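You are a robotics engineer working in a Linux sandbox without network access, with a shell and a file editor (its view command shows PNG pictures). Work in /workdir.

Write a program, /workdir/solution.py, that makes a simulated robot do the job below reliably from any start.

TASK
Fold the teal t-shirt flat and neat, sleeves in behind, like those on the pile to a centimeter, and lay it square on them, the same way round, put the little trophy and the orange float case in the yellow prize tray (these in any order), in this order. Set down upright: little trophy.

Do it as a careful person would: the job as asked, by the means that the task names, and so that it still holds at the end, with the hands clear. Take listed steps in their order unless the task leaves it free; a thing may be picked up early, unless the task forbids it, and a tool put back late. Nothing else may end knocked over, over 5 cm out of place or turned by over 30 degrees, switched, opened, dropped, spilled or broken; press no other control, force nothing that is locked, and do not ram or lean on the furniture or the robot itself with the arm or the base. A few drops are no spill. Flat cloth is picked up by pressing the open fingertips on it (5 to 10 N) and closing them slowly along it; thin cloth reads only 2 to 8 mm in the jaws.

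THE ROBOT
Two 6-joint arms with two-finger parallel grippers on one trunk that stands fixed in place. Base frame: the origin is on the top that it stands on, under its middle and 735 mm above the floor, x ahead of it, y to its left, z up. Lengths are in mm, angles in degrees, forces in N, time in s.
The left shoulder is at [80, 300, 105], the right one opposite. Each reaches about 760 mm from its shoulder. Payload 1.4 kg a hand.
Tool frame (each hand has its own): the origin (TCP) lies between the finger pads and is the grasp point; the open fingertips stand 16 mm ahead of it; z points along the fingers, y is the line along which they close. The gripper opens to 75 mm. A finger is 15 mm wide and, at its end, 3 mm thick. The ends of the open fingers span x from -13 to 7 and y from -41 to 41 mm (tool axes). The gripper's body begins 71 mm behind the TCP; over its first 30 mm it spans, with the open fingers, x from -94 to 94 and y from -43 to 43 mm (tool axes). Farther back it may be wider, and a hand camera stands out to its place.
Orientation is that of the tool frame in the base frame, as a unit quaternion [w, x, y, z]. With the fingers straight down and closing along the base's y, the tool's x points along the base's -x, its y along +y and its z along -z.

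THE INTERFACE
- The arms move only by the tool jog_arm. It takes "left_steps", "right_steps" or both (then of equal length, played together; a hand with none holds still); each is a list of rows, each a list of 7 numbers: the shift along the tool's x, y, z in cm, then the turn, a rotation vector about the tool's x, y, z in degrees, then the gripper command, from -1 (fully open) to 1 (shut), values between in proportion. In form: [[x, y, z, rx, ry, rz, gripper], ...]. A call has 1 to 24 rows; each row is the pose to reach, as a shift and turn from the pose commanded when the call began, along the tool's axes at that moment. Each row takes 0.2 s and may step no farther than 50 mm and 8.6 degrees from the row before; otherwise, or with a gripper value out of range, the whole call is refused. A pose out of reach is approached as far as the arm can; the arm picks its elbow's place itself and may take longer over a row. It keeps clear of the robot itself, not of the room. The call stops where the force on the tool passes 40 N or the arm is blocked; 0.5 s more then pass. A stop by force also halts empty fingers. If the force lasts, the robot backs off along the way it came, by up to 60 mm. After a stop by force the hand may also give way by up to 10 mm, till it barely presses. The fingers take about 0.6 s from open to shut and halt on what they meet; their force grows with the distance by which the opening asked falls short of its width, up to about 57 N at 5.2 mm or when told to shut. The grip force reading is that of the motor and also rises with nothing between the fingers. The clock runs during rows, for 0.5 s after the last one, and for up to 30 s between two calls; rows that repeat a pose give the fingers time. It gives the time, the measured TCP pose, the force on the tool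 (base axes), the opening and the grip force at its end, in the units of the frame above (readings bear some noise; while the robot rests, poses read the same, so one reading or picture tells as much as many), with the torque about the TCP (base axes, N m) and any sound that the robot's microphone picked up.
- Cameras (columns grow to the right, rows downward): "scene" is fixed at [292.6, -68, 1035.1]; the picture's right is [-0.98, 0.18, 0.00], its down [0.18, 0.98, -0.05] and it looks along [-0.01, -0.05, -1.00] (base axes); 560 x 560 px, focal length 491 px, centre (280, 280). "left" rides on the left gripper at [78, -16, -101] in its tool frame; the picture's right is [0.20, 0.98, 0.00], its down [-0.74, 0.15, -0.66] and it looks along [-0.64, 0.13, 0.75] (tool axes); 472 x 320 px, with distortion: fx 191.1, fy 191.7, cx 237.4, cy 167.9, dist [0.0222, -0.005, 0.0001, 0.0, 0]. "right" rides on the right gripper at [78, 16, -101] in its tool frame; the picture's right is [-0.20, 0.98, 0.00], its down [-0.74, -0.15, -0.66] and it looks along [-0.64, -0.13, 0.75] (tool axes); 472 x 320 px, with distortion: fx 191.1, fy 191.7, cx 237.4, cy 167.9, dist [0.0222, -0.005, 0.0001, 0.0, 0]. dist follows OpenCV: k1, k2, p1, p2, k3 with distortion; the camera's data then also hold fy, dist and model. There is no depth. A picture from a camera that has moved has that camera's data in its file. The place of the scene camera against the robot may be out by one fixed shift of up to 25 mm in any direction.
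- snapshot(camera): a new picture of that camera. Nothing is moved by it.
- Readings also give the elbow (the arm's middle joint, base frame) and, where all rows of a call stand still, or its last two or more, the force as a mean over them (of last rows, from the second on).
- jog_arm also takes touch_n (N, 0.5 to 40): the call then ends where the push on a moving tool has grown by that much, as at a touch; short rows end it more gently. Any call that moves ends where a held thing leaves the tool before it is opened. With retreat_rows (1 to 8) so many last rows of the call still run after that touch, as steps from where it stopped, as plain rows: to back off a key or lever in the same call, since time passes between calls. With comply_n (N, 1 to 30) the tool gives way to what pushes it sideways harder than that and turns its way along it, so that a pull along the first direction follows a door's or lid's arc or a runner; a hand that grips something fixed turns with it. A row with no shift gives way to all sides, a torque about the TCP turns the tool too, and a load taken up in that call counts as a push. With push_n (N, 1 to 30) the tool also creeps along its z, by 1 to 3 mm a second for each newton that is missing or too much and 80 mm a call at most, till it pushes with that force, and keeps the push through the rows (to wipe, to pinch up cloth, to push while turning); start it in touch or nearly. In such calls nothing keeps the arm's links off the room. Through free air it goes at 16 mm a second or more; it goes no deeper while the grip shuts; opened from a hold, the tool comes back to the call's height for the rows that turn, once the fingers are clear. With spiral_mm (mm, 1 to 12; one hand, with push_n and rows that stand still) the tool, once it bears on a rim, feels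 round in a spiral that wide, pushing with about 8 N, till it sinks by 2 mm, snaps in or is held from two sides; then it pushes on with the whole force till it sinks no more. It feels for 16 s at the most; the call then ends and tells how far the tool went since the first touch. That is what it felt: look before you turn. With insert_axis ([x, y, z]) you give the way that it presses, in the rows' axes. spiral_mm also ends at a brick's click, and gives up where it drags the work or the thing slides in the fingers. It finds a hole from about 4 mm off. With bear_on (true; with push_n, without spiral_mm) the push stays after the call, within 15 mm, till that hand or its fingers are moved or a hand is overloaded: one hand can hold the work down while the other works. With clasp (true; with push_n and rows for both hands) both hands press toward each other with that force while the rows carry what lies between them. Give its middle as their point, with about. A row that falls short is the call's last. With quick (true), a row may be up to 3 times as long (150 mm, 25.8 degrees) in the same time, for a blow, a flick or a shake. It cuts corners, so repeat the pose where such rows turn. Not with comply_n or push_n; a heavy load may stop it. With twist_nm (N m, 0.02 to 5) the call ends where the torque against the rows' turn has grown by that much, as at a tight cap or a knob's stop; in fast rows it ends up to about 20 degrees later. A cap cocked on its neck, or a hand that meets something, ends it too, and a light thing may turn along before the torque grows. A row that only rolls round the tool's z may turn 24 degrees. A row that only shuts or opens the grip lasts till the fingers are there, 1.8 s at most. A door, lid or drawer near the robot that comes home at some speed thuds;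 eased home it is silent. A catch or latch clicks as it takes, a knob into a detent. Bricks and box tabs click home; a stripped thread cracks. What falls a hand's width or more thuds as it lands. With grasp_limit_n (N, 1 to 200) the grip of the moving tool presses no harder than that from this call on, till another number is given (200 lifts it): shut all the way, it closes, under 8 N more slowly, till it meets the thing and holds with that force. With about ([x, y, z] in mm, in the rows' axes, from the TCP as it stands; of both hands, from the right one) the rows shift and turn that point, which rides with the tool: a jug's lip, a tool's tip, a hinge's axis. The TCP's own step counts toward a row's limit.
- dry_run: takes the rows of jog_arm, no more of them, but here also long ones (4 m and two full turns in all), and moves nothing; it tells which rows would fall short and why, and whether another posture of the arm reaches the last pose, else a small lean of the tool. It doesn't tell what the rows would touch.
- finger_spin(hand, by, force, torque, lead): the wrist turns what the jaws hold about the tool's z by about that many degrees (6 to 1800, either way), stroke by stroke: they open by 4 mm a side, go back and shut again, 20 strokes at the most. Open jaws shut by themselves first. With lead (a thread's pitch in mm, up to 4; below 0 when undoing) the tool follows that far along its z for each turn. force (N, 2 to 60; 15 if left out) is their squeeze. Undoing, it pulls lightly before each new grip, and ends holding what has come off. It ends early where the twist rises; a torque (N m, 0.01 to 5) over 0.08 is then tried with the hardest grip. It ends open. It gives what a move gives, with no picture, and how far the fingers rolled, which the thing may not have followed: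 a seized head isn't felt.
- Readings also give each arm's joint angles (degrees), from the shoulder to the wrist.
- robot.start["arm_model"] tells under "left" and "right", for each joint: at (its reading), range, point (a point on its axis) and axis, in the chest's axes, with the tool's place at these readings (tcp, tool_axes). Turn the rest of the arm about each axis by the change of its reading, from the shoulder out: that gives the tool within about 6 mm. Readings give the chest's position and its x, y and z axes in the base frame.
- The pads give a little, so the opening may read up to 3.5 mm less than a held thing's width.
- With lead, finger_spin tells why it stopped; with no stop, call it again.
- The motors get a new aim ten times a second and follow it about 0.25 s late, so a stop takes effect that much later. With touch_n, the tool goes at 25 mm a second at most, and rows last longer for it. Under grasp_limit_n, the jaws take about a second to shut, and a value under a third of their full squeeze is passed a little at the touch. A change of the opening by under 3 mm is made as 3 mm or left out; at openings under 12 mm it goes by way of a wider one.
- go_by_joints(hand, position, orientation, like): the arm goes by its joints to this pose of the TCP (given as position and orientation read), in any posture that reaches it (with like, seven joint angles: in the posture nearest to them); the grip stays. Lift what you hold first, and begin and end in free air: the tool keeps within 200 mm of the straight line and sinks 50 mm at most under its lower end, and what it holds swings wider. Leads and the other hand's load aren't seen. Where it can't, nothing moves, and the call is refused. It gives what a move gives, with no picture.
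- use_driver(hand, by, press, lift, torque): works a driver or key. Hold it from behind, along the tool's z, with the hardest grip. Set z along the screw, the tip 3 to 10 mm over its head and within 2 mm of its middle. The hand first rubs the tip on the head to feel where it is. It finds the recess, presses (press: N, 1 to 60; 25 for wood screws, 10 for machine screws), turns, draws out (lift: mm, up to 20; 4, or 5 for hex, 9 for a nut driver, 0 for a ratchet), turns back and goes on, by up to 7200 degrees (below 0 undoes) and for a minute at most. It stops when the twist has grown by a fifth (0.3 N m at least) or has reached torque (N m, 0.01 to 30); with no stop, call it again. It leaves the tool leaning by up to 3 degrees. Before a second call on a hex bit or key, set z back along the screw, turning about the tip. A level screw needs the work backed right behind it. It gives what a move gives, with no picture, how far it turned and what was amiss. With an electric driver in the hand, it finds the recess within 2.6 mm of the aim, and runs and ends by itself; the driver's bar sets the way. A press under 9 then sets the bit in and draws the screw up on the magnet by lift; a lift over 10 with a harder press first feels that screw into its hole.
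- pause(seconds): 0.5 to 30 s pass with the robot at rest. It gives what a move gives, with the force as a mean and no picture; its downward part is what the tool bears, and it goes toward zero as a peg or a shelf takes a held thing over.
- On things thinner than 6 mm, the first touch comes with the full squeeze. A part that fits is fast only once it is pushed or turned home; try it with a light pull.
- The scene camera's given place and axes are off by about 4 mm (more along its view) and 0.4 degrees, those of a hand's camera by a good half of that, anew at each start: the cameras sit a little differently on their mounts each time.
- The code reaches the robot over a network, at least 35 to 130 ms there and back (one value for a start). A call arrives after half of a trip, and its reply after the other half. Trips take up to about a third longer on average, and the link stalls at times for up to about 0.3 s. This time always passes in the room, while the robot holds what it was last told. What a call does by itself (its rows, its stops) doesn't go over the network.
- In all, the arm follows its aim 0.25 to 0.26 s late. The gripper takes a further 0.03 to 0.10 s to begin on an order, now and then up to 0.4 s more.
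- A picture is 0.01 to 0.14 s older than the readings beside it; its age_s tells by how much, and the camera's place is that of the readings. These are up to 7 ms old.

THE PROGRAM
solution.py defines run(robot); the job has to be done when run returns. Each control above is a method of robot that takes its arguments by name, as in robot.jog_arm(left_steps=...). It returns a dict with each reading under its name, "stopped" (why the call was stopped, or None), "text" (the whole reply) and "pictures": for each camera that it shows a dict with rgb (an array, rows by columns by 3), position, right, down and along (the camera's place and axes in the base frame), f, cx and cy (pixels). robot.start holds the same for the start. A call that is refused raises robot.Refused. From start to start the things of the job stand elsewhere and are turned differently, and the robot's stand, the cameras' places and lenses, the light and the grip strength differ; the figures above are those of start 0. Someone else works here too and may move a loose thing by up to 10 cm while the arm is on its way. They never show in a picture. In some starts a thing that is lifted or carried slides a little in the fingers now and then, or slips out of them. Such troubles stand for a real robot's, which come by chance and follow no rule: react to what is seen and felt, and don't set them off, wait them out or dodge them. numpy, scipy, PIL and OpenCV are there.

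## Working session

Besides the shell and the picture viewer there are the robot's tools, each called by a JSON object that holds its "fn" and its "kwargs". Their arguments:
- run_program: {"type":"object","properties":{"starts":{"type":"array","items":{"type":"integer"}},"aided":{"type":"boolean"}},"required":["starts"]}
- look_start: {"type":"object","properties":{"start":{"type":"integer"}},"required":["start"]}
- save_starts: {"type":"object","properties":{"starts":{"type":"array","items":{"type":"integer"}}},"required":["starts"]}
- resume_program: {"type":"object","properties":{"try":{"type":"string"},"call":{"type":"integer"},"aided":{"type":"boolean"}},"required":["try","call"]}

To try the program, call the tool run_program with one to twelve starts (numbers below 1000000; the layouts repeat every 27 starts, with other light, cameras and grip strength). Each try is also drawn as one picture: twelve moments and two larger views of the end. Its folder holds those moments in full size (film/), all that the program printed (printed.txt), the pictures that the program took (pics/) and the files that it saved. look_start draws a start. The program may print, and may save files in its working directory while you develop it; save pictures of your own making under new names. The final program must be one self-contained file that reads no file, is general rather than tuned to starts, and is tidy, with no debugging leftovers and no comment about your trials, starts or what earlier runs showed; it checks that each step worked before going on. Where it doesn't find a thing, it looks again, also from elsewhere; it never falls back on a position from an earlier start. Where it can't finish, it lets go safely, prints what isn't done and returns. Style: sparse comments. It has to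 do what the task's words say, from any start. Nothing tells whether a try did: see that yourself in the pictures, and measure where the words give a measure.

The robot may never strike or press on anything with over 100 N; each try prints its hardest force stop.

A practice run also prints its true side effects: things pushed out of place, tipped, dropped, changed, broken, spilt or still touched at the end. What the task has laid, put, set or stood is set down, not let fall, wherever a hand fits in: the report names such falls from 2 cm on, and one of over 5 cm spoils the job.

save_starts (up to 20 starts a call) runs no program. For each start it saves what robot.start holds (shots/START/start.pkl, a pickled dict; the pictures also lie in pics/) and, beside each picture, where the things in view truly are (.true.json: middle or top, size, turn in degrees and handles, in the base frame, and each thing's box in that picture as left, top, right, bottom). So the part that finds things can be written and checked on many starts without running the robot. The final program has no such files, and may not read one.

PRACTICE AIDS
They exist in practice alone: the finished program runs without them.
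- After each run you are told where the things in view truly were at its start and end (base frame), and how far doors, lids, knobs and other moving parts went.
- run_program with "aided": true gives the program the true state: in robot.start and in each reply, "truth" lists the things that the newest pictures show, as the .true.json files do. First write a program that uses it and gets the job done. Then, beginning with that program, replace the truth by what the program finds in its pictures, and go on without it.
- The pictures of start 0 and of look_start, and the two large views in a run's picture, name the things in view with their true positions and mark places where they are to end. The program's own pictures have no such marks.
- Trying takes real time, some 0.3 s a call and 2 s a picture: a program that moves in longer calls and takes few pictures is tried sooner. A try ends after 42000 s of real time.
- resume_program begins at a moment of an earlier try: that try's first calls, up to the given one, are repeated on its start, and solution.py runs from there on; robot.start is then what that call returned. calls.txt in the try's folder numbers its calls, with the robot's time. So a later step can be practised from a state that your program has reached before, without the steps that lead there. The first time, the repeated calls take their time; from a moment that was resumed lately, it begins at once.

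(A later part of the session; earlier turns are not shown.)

```bash
cd /workdir; cat dev/src/b_view.py
```

```text
# Half of the open shirt's outline: (along from the neck, across from the middle).
HALF = np.array([(0, 0), (-1.5, 21), (-6.5, 40), (-16.5, 53.7), (-5.3, 65), (25, 140.6), (54, 198.5),
                 (87.3, 252.3), (97.5, 260.2), (187.3, 204.3), (169.5, 166.8), (436, 166.5)])
OUTLINE = np.vstack([HALF, HALF[:0:-1] * [1, -1]])
PLATE_HOLES = np.array([(40, 210), (80, 210), (40, 250), (80, 250)], float)
CLOTH_Z = 2.0


class View:
    """A picture with its camera."""

    def __init__(self, pic):
        self.rgb = pic['rgb']
        self.pos = np.array(pic['position'], float)
        self.R = Rotation.from_matrix(np.array([pic['right'], pic['down'], pic['along']]).T).as_matrix()
        self.f = np.array([pic['f'], pic.get('fy', pic['f'])])
        self.c = np.array([pic['cx'], pic['cy']]) - 0.5
        self.k = pic['dist'][:2] if 'dist' in pic else (0.0, 0.0)
        f = self.rgb.astype(np.float32)
        self.light = f.max(-1)
        self.teal = (np.minimum(f[..., 1], 1.1 * f[..., 2]) - f[..., 0]) / (self.light + 12)
        self.free = np.ones(self.light.shape, np.float32)

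    def moved(self, d):
        view = copy.copy(self)
        view.pos = self.pos + d[:3]
        view.R = turn(d[3:]) @ self.R
        return view

    def project(self, points):
        Q = (np.asarray(points, float) - self.pos) @ self.R
        xy = Q[..., :2] / np.maximum(Q[..., 2:], 1e-3)
        r2 = np.minimum((xy ** 2).sum(-1, keepdims=True), 4)
        return self.c + self.f * xy * (1 + self.k[0] * r2 + self.k[1] * r2 ** 2)

    def rays(self, uv):
        xy = xd = (np.asarray(uv, float) - self.c) / self.f
        for _ in range(4):
            r2 = (xy ** 2).sum(-1, keepdims=True)
            xy = xd / (1 + self.k[0] * r2 + self.k[1] * r2 ** 2)
        return np.concatenate([xy, np.ones_like(xy[..., :1])], -1) @ self.R.T

    def ground(self, uv, z):
        d = self.rays(uv)
        return self.pos + d * ((z - self.pos[2]) / np.minimum(d[..., 2], -1e-3))[..., None]

    def sees(self, uv):
        h, w = self.light.shape
        inside = (uv[..., 0] > 2) & (uv[..., 0] < w - 3) & (uv[..., 1] > 2) & (uv[..., 1] < h - 3)
        return inside & (self.sample(self.free, uv) > 0.5)

    def hide(self, corners):
        cv2.fillConvexPoly(self.free, cv2.convexHull(np.round(self.project(corners)).astype(np.int32)), 0)

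    def sample(self, img, uv):
        return map_coordinates(img, [uv[..., 1], uv[..., 0]], order=1, mode='nearest')

    def top_view(self, img, xs, ys, z, pose=np.zeros(3)):
        grid = np.stack(np.meshgrid(xs, ys, indexing='ij'), -1)
        uv = self.project(with_z(placed(pose, grid), z)).astype(np.float32)
        return cv2.remap(img, uv[..., 0], uv[..., 1], cv2.INTER_LINEAR), self.sees(uv)


def edge_points(poly, step, skip=3.0):
    """Points along a polygon, and their outward normals."""
    following = np.roll(poly, -1, 0)
    way = np.sign(np.sum(poly[:, 0] * following[:, 1] - poly[:, 1] * following[:, 0]))
    points, normals = [], []
    for a, b in zip(poly, following):
        length = np.linalg.norm(b - a)
        if length > 2 * skip + 1:
            d = (b - a) / length
            for s in np.linspace(skip, length - skip, max(2, int(length / step))):
                points.append(a + s * d)
                normals.append(way * np.array([d[1], -d[0]]))
    return np.array(points), np.array(normals)


def outline_at(pose, poly, step):
    points, normals = edge_points(poly, step)
    return placed(pose, points), placed(np.r_[0, 0, pose[2]], normals)


def find_edges(view, points, normals, z, reach):
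    """Pixels where cloth gives way to bare table, searched along the normals."""
    s = np.linspace(-reach, reach, int(4 * reach) + 1)
    uv = view.project(with_z(points[:, None] + s[:, None] * normals[:, None], np.reshape(z, (-1, 1))))
    teal, light = view.sample(view.teal, uv), view.sample(view.light, uv)
    ok = view.sees(uv).all(1)
    found = np.zeros((len(points), 2))
    for i in np.flatnonzero(ok):
        t = teal[i]
        lo, hi = np.percentile(t, [10, 90])
        level = (hi + lo) / 2
        steps = np.flatnonzero((t[:-1] >= level) & (t[1:] < level))
        ok[i] = hi > 0.22 and hi - lo > 0.2 and len(steps) > 0
        if ok[i]:
            k = steps[np.argmin(np.abs(s[steps]))]
            ok[i] = np.median(light[i, k + 1:]) > 0.62 * np.median(light[i, :k + 1])
            found[i] = uv[i, k] + (uv[i, k + 1] - uv[i, k]) * (t[k] - level) / (t[k] - t[k + 1])
    return found, ok


def find_holes(view):
    """The bolt holes of the arms' base plates: their true places and their pixels."""
    ring = cv2.circle(np.zeros((15, 15), np.uint8), (7, 7), 7, 1, 1)
    xs, ys = np.arange(-10, 131.0), np.arange(-300, 301.0)
    top, free = view.top_view(view.rgb.mean(-1).astype(np.float32), xs, ys, 0)
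    log_top = np.log(top + 10)
    spot = cv2.GaussianBlur(log_top, (0, 0), 1.5) - cv2.dilate(cv2.GaussianBlur(log_top, (0, 0), 1.0), ring)
    spot[cv2.erode(top, np.ones((13, 13))) == 0] = 0
    vote = cv2.dilate(np.where(spot > 0.08, np.minimum(spot, 0.2), -0.1 * free), np.ones((5, 5)))
    holes = np.vstack([PLATE_HOLES, PLATE_HOLES * [1, -1]])
    cells = (holes - [xs[0], ys[0]]).astype(int)
    score = sum(vote[i - 36:i + 37, j - 36:j + 37] for i, j in cells) - 0.003 * np.hypot(*np.mgrid[-36:37, -36:37])
    true, seen = [], []
    for hole, (i, j) in zip(holes, cells + np.unravel_index(np.argmax(score), score.shape) - 36):
        if score.max() > 0.25 and vote[i, j] > 0.08:
            i, j = np.add([i - 3, j - 3], np.unravel_index(np.argmax(spot[i - 3:i + 4, j - 3:j + 4]), (7, 7)))
            patch = log_top[i - 5:i + 6, j - 5:j + 6]
            w = np.maximum(patch - (np.median(patch) + patch.max()) / 2, 0)
            true.append(hole)
            seen.append(view.project(np.array([w.sum(1) @ xs[i - 5:i + 6], w.sum(0) @ ys[j - 5:j + 6], 0]) / w.sum()))
    return np.reshape(true, (-1, 2)), np.reshape(seen, (-1, 2))


def match_outline(views, poly, z, yaws, xs, ys):
    """The pose, to a few millimetres, at which a teal outline fits the pictures best."""
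    res = xs[1] - xs[0]
    vote = np.zeros((len(xs), len(ys)), np.float32)
    for view in views:
        teal, seen = view.top_view(view.teal, xs, ys, z)
        light, _ = view.top_view(view.light, xs, ys, z)
        vote += np.where(teal > 0.25, 1.0, np.where(light > 70, -1.0, 0.0)) * seen
    half = int(np.linalg.norm(poly, axis=1).max() / res) + 5
    vote = np.pad(vote, half)
    best = -np.inf, None
    for yaw in yaws:
        corners = placed(np.array([0, 0, yaw]), poly) / res + half
        mask = cv2.fillPoly(np.zeros((2 * half + 1,) * 2, np.uint8), [np.round(corners[:, ::-1]).astype(np.int32)], 1)
        rim = cv2.dilate(mask, np.ones((7, 7))) - mask
        score = cv2.matchTemplate(vote, mask.astype(np.float32) - rim, cv2.TM_CCORR) / mask.sum()
        i, j = np.unravel_index(np.argmax(score), score.shape)
        if score[i, j] > best[0]:
            best = score[i, j], np.array([xs[i], ys[j], yaw])
    return best


def calibrate_scene(view):
    """The scene camera's error and the open shirt's pose, from the plates' holes and the shirt's outline."""
    holes, hole_px = find_holes(view)
    score, pose = match_outline([view], OUTLINE, CLOTH_Z, range(-40, 41, 2), np.arange(0, 800, 4.0), np.arange(-520, 480, 4.0))
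    if score < 0.5:
        raise Trouble('the open t-shirt was not found')
    x = np.r_[np.zeros(6), pose]
    for reach in (14, 7, 6):
        found, ok = find_edges(view.moved(x[:6]), *outline_at(x[6:], OUTLINE, 8), CLOTH_Z, reach)

        def misfit(x):
            moved = view.moved(x[:6])
            points, normals = outline_at(x[6:], OUTLINE, 8)
            edge = ((moved.ground(found[ok], CLOTH_Z)[:, :2] - points[ok]) * normals[ok]).sum(1)
            return np.r_[edge / 1.5, (moved.ground(hole_px, 0)[:, :2] - holes).ravel() / 0.5, x[:3] / 14, x[3:6] / 0.35]

        x = least_squares(misfit, x, loss='soft_l1').x
    return x[:6], x[6:]


def edge_misfit(view, found, points, normals, z):
    """Pixels between found edge points and the edge as it should appear."""
    a = view.project(with_z(points, z))
    along = view.project(with_z(points + normals[:, ::-1] * [1, -1], z)) - a
    along /= np.linalg.norm(along, axis=1)[:, None] + 1e-9
    return (found - a)[:, 0] * along[:, 1] - (found - a)[:, 1] * along[:, 0]


def calibrate_arm(arm, shots, shirt):
    """Fits the arm's errors to its camera's pictures (view, joint angles) of the open shirt."""
    points, normals = outline_at(shirt, OUTLINE, 7)
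    # Each picture may also be off by itself, as the joints stick and slip.
    own = np.r_[[0.8] * 3, [0.15] * 3]
    spread = np.r_[arm.SPREAD, np.tile(own, len(shots))]
    bases = [np.hstack([arm.error_basis(q, view.pos), np.kron(np.eye(len(shots))[i], np.eye(6))])
             for i, (view, q) in enumerate(shots)]
    usual = np.r_[arm.USUAL, np.zeros(6 * len(shots))]
    x = usual.copy()
    for reach in (32, 32, 24, 16, 10, 6, 5):
        edges = [find_edges(view.moved(A @ x), points, normals, CLOTH_Z, reach) for (view, _), A in zip(shots, bases)]
        for _ in range(4):
            H, g, fitting = np.diag(spread ** -2.0), (usual - x) / spread ** 2, 0
            for (view, _), A, (found, ok) in zip(shots, bases, edges):
                miss = np.array([edge_misfit(view.moved(A @ x + d), found[ok], points[ok], normals[ok], CLOTH_Z)
                                 for d in np.vstack([np.zeros(6), 0.01 * np.eye(6)])])
                J = (miss[1:] - miss[0]).T / 0.01 @ A
                weight = 1.5 / (1 + (miss[0] * 6 / reach) ** 2)
                H += J.T @ (weight[:, None] * J)
                g -= J.T @ (weight * miss[0])
                fitting += np.sum(np.abs(miss[0]) < 1)
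            x += np.linalg.solve(H, g)
    arm.errors = x[:len(arm.SPREAD)]
    return fitting


def edge_offsets(views, points, normals, z, reach):
    """How far the cloth's edge lies outside each point; NaN where it isn't seen.

    A thick edge has two heights: its outline is the lower one from outside and the upper one from above the cloth."""
    total, weight = np.zeros((2, len(points)))
    for view in views:
        slant = ((view.pos[:2] - points) * normals).sum(1) / view.pos[2]
        height = np.where(slant > 0, np.min(z), np.max(z))
        found, ok = find_edges(view, points, normals, height, reach)
        trust = ok / (1 + (view.pos[2] / view.f[0]) ** 2 + (slant * (3 + 0.3 * np.ptp(z))) ** 2)
        total += trust * np.where(ok, ((view.ground(found, height)[:, :2] - points) * normals).sum(1), 0)
        weight += trust
    return total / np.where(weight > 0, weight, np.nan)


def fit_pose(views, pose, points, normals, z, reaches=(20, 12, 6, 5)):
    """The pose at which edge points of a thing's own frame fit the pictures, and the share of them that do."""
    pose = np.array(pose, float)
    J = np.c_[normals, np.radians(points[:, 0] * normals[:, 1] - points[:, 1] * normals[:, 0])]
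    for reach in reaches:
        at, out = placed(pose, points), placed(np.r_[0, 0, pose[2]], normals)
        off = edge_offsets(views, at, out, z, reach)
        seen = np.isfinite(off)
        d = least_squares(lambda d: np.r_[J[seen] @ d - off[seen], 0.02 * d], np.zeros(3), loss='soft_l1').x
        pose = np.r_[placed(pose, d[:2]), pose[2] + d[2]]
    return pose, np.mean(np.abs(np.nan_to_num(off, nan=99) - J @ d) < 2.5)


def side_line(views, pose, us, v, z, reach=24):
    """The v of a lengthwise edge at each u, near the given v."""
    points = placed(pose, np.c_[us, np.full(len(us), v)])
    normals = np.tile(placed(np.r_[0, 0, pose[2]], [0, np.sign(v)]), (len(us), 1))
    return v + np.sign(v) * edge_offsets(views, points, normals, z, reach)


def end_line(views, pose, u, vs, way, z, reach=24):
    """The u of a crosswise edge at each v, near the given u; `way` is the side of the bare table."""
    points = placed(pose, np.c_[np.full(len(vs), u), vs])
    normals = np.tile(placed(np.r_[0, 0, pose[2]], [way, 0]), (len(vs), 1))
    return u + way * edge_offsets(views, points, normals, z, reach)
```

```bash
cd /workdir; cat dev/e23.py; ls runs | tail -30; head -c 2500 runs/044*/log.txt; grep -hE '^\[[0-9]+\] (tray|in tray|grip |set |trouble|FAILED)' runs/043_start{3,5,8,17,19}/log.txt | cut -c1-170 | head -70
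```

```text
def run(robot):
    bot = Bot(robot)
    arm = bot.right
    log('range', arm.range.tolist())
    bot.travel(arm, [350, -300, 100], tool_axes(0))
    first = True
    for heading in (0, -40, 30):
        for z in (5, 45):
            for roll in (-120, -90, -60, -30, 0, 30, 60, 90, 120):
                least = None
                for r in range(230, 99, -10):
                    tip = with_z(arm.base + r * unit(heading), z)
                    R = tool_axes(heading, 0, roll)
                    a = arm.command_for(tip, R)
                    if a is None: break
                    p0, R0, _ = arm.asked
                    out = robot.dry_run(right_steps=[[*(R0.T @ (a[0] - p0) / 10).tolist(), *turn_vector(R0.T @ a[1]).tolist(), 0]])
                    if first: log({k: str(v)[:400] for k, v in out.items()}); first = False
                    if 'short' in out['text'].replace('no row', '').replace('none', '') and 'short by' in out['text']:
                        if roll == 0: log(out['text'][:400])
                        break
                    least = r
                log('least', heading, z, roll, least, 'mine', next((r for r in range(100, 240, 10) if not arm.cramped(with_z(arm.base + r * unit(heading), z), tool_axes(heading, 0, roll))), None))
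026_start6
027_start6
028_start6
029_start7
030_start7
031_start7
032_start7
033_start7
034_start7
035_start7
036_start7
037_start12
038_start12
039_start12
040_start12
041_start12
042_start12
043_start1
043_start10
043_start11
043_start13
043_start17
043_start18
043_start19
043_start23
043_start3
043_start4
043_start5
043_start8
044_start17
[0] range [[-148.0, 173.0], [-88.0, 118.0], [2.0, 175.0], [-88.0, 88.0], [2.0, 178.0], [-118.0, 118.0]]
[4]  t=1.0 r aim=[ 350. -300.  100.] d=[-0.4  1.2 -0.6] dr=[ 0.1  0.6 -0.1] F=[8.8 2.2 3. ] gap=74.9 gf=0.0 
[4] {'stopped': 'None', 'text': 'every row is in reach', 'every row is in reach': '', 'truth': "[{'name': 'teal t-shirt', 'centre': [293.0, 34.0, 2.0], 'corners': [[524.0, 201.0, 2.0], [178.0, 286.0, 3.0], [178.0, -218.0, 3.0], [524.0, -132.0, 2.0]], 'top_z': 9.0, 'own_corners': [[524.0, 201.0, 2.0], [524.0, -132.0, 2.0], [178.0, -218.0, 3.0], [178.0, 286.0, 3.0]], 'lies_open': 1.0, 'neck': [90.0, 34.0, 2.0]}, {'name': 'little trophy', 'centre': [392.0, -277.0, 26.0], 'size': [34.0, 34.0, 52", 'pictures': '{}'}
[10] least 0 5 -120 150 mine 120
[17] least 0 5 -90 130 mine 120
[25] least 0 5 -60 120 mine 120
[34] least 0 5 -30 110 mine 120
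[40] right hand would fall short: row 1 (row 1: the arm would meet the robot's body; short by 13.0 mm and 0.0 degrees; no clear posture reaches the last pose from here; it does with the tool turned by [-15.0, 0.0, 0.0] degrees about the base axes)
[40] least 0 5 0 160 mine 180
[46] least 0 5 30 160 mine 160
[54] least 0 5 60 120 mine 120
[63] least 0 5 90 130 mine 120
[68] least 0 5 120 150 mine 120
[73] least 0 45 -120 150 mine 120
[80] least 0 45 -90 130 mine 120
[86] least 0 45 -60 120 mine 120
[94] least 0 45 -30 100 mine 120
[99] right hand would fall short: row 1 (row 1: the arm would meet the robot's body; short by 5.0 mm and 0.0 degrees; no clear posture reaches the last pose from here; it does with the tool turned by [-15.0, 0.0, 0.0] degrees about the base axes)
[99] least 0 45 0 150 mine 180
[106] least 0 45 30 140 mine 160
[113] least 0 45 60 120 mine 120
[120] least 0 45 90 130 mine 120
[127] least 0 45 120 150 mine 120
[132] least -40 5 -120 150 mine 120
[139] least -40 5 -90 140 mine 120
[145] least -40 5 -60 130 mine 120
[153] least -40 5 -30 120 mine 120
[158] right hand would fall short: row 1 (row 1: the arm would meet the robot's body; short by 7.0 mm and 1.0 degrees; no clear posture reaches the last pose from here; it does with the tool turned by [-11.0, 10.0, 0.0] degrees about the base axes)
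[158] least -40 5 0 170 mine 180
[163] least -40 5 30 160 mine 160
[169] least -40 5 60 120 mine 120
[177] least -40 5 90 130 mine 120
[183] least -40 5 120 150 mine 120
[189] least -40 45 -120 150 mine 120
[196] least -40 45 -90 130 mine 120
[205] least -40 45 -60 120 mine 120
[212] least -40 45 -30 11[3004] FAILED Traceback (most recent call last):
[3274] grip orange float case [ 410.7 -372.6    2.3] gap 33.6 tilt 0.0
[3299] tray [ 284.  -437.8   78. ] 0.7245332840966943 true [ 283. -436.   79.] slot [ -0.  -22.8]
[3314] set [-1.2 -1.1  0.3] 33.6
[3346] in tray little trophy [-16.  -26.6] -0.37 true [  -1.1 -167.9]
[3347] in tray orange float case [ -0.6 -20.2] 0.81 true [  0.2 -20.4]
[3358] trouble the little trophy is not where it was
[3388] in tray little trophy [-16.4 -24.7] -0.37 true [  -4.  -167.9]
[3388] in tray orange float case [ -0.6 -20.2] 0.8 true [ -0.1 -20.4]
[3441] grip little trophy [ 449.3 -472.3    3.9] gap 33.3 tilt 3.0000000000000444
[3467] tray [ 284.2 -438.3   79. ] 0.5769535325577411 true [ 283. -436.   79.] slot [-0.1 33.8]
[3484] set [-0.5  0.7 -0.8] 33.3
[3521] in tray little trophy [ 1.2 39.1] -0.25 true [ 1.7 37.7]
[3521] in tray orange float case [ -0.6 -20.2] 0.81 true [  0.8 -20.8]
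[3535] trouble the little trophy is not where it was
[3564] in tray little trophy [ 1.2 39.1] -0.24 true [ 1.5 38.5]
[3565] in tray orange float case [ -0.6 -20.2] 0.82 true [  0.7 -20. ]
[3600] FAILED Traceback (most recent call last):
[2657] FAILED Traceback (most recent call last):
[2918] grip little trophy [ 475.9 -289.2    0.9] gap 33.6 tilt 0.0
[2949] tray [ 220.7 -405.   105. ] 0.8080596471527481 true [ 223. -402.  106.] slot [-1.  21.4]
[2964] set [ 0.3 -0.4  1.8] 33.6
[2999] in tray little trophy [ 0.3 19. ] 0.68 true [ 1. 16.]
[2999] in tray orange float case [22.6 35.2] -0.43 true [ -72.5 -258.4]
[3060] grip orange float case [ 487.8 -404.8    0.1] gap 33.6 tilt 3.0000000000000444
[3086] tray [ 221.5 -404.3  106. ] 0.6381999084692067 true [ 223. -402.  106.] slot [ -1.4 -24.5]
[3104] set [ 1.1 -0.5  5.5] 33.6
[3143] in tray little trophy [-0.4 20.2] 0.6 true [ 1.3 17.1]
[3144] in tray orange float case [ -3.2 -28.9] 0.72 true [  0.7 -28.5]
[2826] FAILED Traceback (most recent call last):
[2888] grip little trophy [ 451.6 -258.7    0.3] gap 33.6 tilt 0.0
[2910] tray [ 328.7 -391.2   82. ] 0.8089493197128609 true [ 329. -391.   82.] slot [  0.3 -28.9]
[2926] set [ 2.1 -0.6  0.3] 33.6
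[2961] in tray little trophy [  0.6 -31. ] 0.5 true [ -1.8 -34.1]
[2962] in tray orange float case [ -0.6 -39.1] -0.12 true [ -14.7 -229.8]
[3027] grip orange float case [ 552.2 -437.2    2.7] gap 49.6 tilt 24.000000000000004
[3059] tray [ 327.8 -390.3   83. ] 0.6677879876649503 true [ 328. -391.   82.] slot [  0.1 -23.7]
[3078] set [-1.6  1.2 11.3] 49.6
[3120] in tray little trophy [30.4 24.4] 0.79 true [28.9 21.6]
[3120] in tray orange float case [ -0.3 -25. ] 0.82 true [  0.1 -24.9]
[1624] FAILED Traceback (most recent call last):
[2040] grip little trophy [ 391.  -277.5    2.1] gap 33.8 tilt 0.0
[2068] tray [ 229.8 -305.    97. ] 0.8867650048706588 true [ 230. -303.   98.] slot [ -0.4 -28.6]
[2086] set [-0.6 -0.4  1.1] 33.8
[2132] in tray little trophy [  1.8 -28.3] 0.54 true [  2.4 -31.1]
[2133] in tray orange float case [  3.  -36.4] -0.27 true [  54.1 -273.7]
[2197] grip orange float case [ 493.3 -217.8    0.2] gap 33.4 tilt 0.0
[2220] trouble a move was cut short: out of reach
[2267] in tray little trophy [  1.8 -28.3] 0.53 true [  2.8 -31.7]
[2268] in tray orange float case [  2.  -36.3] -0.28 true [75.6 26.7]
[2305] FAILED Traceback (most recent call last):
[4525] grip little trophy [ 417.9 -238.6    0.5] gap 33.5 tilt 0.0
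[4546] tray [ 294.5 -327.5   87. ] 0.8502436500591088 true [ 295. -324.   88.] slot [ -0.3 -27.7]
[4563] set [-0.7 -0.2  0.4] 33.5
[4598] in tray little trophy [  1. -28.] 0.35 true [  3.2 -30.9]
[4598] in tray orange float case [-21.  -46.1] -0.24 true [ 120.6 -239.9]
[4648] grip orange float case [ 535.4 -217.4    0.9] gap 49.6 tilt 14.999999999999996
[4666] tray [ 294.  -327.5   87. ] 0.6665814442045032 true [ 295. -324.   88.] slot [ -0.3 -33.7]
[4679] set [ 5.4 -0.8 10.7] 49.7
[4710] in tray little trophy [-4.   0.9] 0.61 true [-1.5 -0.6]
[4710] in tray orange float case [  1. -45.] 0.58 true [  4.9 -41.4]
```

```bash
cd /workdir; cat dev/lib.py; ls runs/*/v/*r_into.png | wc -l; ls /tmp/*.py; cat dev/sh.py
```

```text
import pickle, json, glob, os, sys, time
for _f in sorted(glob.glob('/workdir/dev/src/*.py')): exec(open(_f).read())
np.set_printoptions(precision=1,suppress=True,linewidth=200)
def start(s): return pickle.load(open(f'/workdir/shots/{s}/start.pkl','rb'))
def things(s):
    th={}
    for c in ['scene','left','right']:
        for t in json.load(open(f'/workdir/shots/{s}/pics/000_{c}.true.json'))['things']:
            n=t['name']
            if n.startswith('folded'): n='pile_top' if t['centre'][2]>20 else 'pile_low'
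            th[n]=t
    return th
def true_pose(t):
    c=np.array(t['own_corners'])[:,:2]; n=np.array(t['neck'])[:2]
    u=(c[0]+c[1])/2-n; v=(c[3]-c[2])+(c[0]-c[1]); 
    d=u/np.linalg.norm(u)+2*np.array([v[1],-v[0]])/np.linalg.norm(v)
    yaw=np.degrees(np.arctan2(d[1],d[0]))
    m=(c.sum(0)+n)/5-rot([0,0,1],yaw)[:2,:2]@[(434*2+88*2)/5,0]
    return np.r_[m,yaw]
def loadpic(path):
    p=json.load(open(path.replace('.png','.json')))
    p['rgb']=cv2.imread(path)[:,:,::-1].copy()
    return p
27
/tmp/b.py
/tmp/c.py
/tmp/co.py
/tmp/cov.py
/tmp/cr.py
/tmp/ev.py
/tmp/ev2.py
/tmp/ev3.py
/tmp/ev4.py
/tmp/geo.py
/tmp/h.py
/tmp/h2.py
/tmp/held.py
/tmp/k.py
/tmp/lay.py
/tmp/n.py
/tmp/pk.py
/tmp/pl.py
/tmp/rz.py
/tmp/t.py
/tmp/t2.py
/tmp/tp.py
/tmp/tr.py
/tmp/v1.py
/tmp/v2.py
/tmp/v3.py
# sh.py x0,x1,y0,y1,res,z COLS files : like vw.py, with whole hand pictures
import sys; _a=sys.argv; sys.argv=_a[:1]
exec(open('/workdir/dev/vw.py').read())
a=[float(x) for x in _a[1].split(',')]
sheet([label(ortho(loadv(f),*a) if '_S_' in f else cv2.imread(f)[:260,40:432].copy(),f) for f in _a[3:] if f.endswith('png')],int(_a[2]))
```

```bash
cd /workdir; cat dev/vw.py; cat /tmp/ev3.py | head -30; python3 dev/sh.py 0,1,0,1,1,0 5 $(ls runs/043*/v/*r_into.png | head -25)
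```

```text
# vw.py x0,x1,y0,y1,res,z COLS files(v/*.png)  -> dev/o.png ; scene pictures are drawn from above
exec(open('/workdir/dev/lib.py').read())
def loadv(f):
    d=pickle.load(open(f[:-4]+'.pkl','rb'))
    v=View(dict(rgb=cv2.imread(f)[:,:,::-1].copy(),position=d['pos'],right=d['R'][:,0],down=d['R'][:,1],along=d['R'][:,2],f=d['f'][0],fy=d['f'][1],cx=d['c'][0]+.5,cy=d['c'][1]+.5,dist=d['k']))
    v.truth=d['truth']
    if '_S_' not in f: v.free[235:]=0
    return v
def ortho(v,x0,x1,y0,y1,res,z=2):
    im=v.top_view(v.rgb,np.arange(x1,x0,-res),np.arange(y1,y0,-res),z)[0][:,:,::-1].copy()
    for x in range(int(np.ceil(x0/50))*50,int(x1),50):
        for y in range(int(np.ceil(y0/50))*50,int(y1),50):
            im[min(int((x1-x)/res),im.shape[0]-1),min(int((y1-y)/res),im.shape[1]-1)]=(0,0,255) if x%100==0 and y%100==0 else (255,255,255)
    for x in range(int(np.ceil(x0/100))*100,int(x1),100): cv2.putText(im,str(x),(0,int((x1-x)/res)+4),0,0.35,(0,0,255))
    for y in range(int(np.ceil(y0/100))*100,int(y1),100): cv2.putText(im,str(y),(int((y1-y)/res)-10,im.shape[0]-3),0,0.35,(0,0,255))
    return im
def sheet(ims,cols,out='/workdir/dev/o.png'):
    h=max(i.shape[0] for i in ims); w=max(i.shape[1] for i in ims)
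    ims=[cv2.copyMakeBorder(i,0,h-i.shape[0],0,w-i.shape[1],0) for i in ims]
    while len(ims)%cols: ims.append(np.zeros_like(ims[0]))
    cv2.imwrite(out,np.vstack([np.hstack(ims[i:i+cols]) for i in range(0,len(ims),cols)]))
def label(im,f):
    cv2.putText(im,f.split('/')[-3].split('_')[1]+' '+os.path.basename(f)[:-4],(28,12),0,0.42,(0,255,255),1); return im
if __name__=='__main__' and len(sys.argv)>3:
    a=[float(x) for x in sys.argv[1].split(',')]; ims=[]
    for f in [f for f in sys.argv[3:] if f.endswith("png")]:
        if '_S_' in f: im=ortho(loadv(f),*a)
        else: im=cv2.imread(f)[0:230,105:385].copy()
        ims.append(label(im,f))
    sheet(ims,int(sys.argv[2]))
import sys; _a=sys.argv; sys.argv=_a[:1]
exec(open('/workdir/dev/vw.py').read())
import warnings; warnings.simplefilter('ignore')
R={k:[] for k in 'LRFC'}; ims=[]
us,vs=np.arange(-100,121,10.),np.arange(-90,91,10.)
for d in sorted(glob.glob('/workdir/runs/022_*')):
    fs=sorted(glob.glob(d+'/v/0[2-5]_l*.png')); V=[loadv(f) for f in fs]; n=int(d.split('start')[1])
    al=pickle.load(open(fs[-1][:-4]+'.pkl','rb'))['all']
    top,low=(np.r_[al['folded teal t-shirt'+k]['centre'][:2],al['folded teal t-shirt'+k]['yaw']-90] for k in('True','False'))
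    z=(34,34)
    R['L'].append(side_line(V[1:2],top,us,90,z,24)); R['R'].append(side_line(V[3:],top,us,-90,z,24))
    R['F'].append(end_line(V[1:],top,110,vs,1,z,24)); R['C'].append(end_line([V[1],V[3]],top,-100,vs,-1,z,24))
    print(n,local(top,low),round(low[2]-top[2]),*[f'{k} {np.nanmedian(R[k][-1][4:-4]):.1f}' for k in R])
    if n in (6,7,22):
        for v in V[1::2]:
            im=v.top_view(v.rgb,np.arange(140,-140,-1.),np.arange(120,-120,-1.),34,top)[0][:,:,::-1].copy(); cv2.rectangle(im,(120-94,140-114),(120+94,140+114),(0,0,255)); ims.append(im)
sheet(ims,6)
print(us,vs)
for k in R: print(k,np.nanmedian(R[k],0))
```

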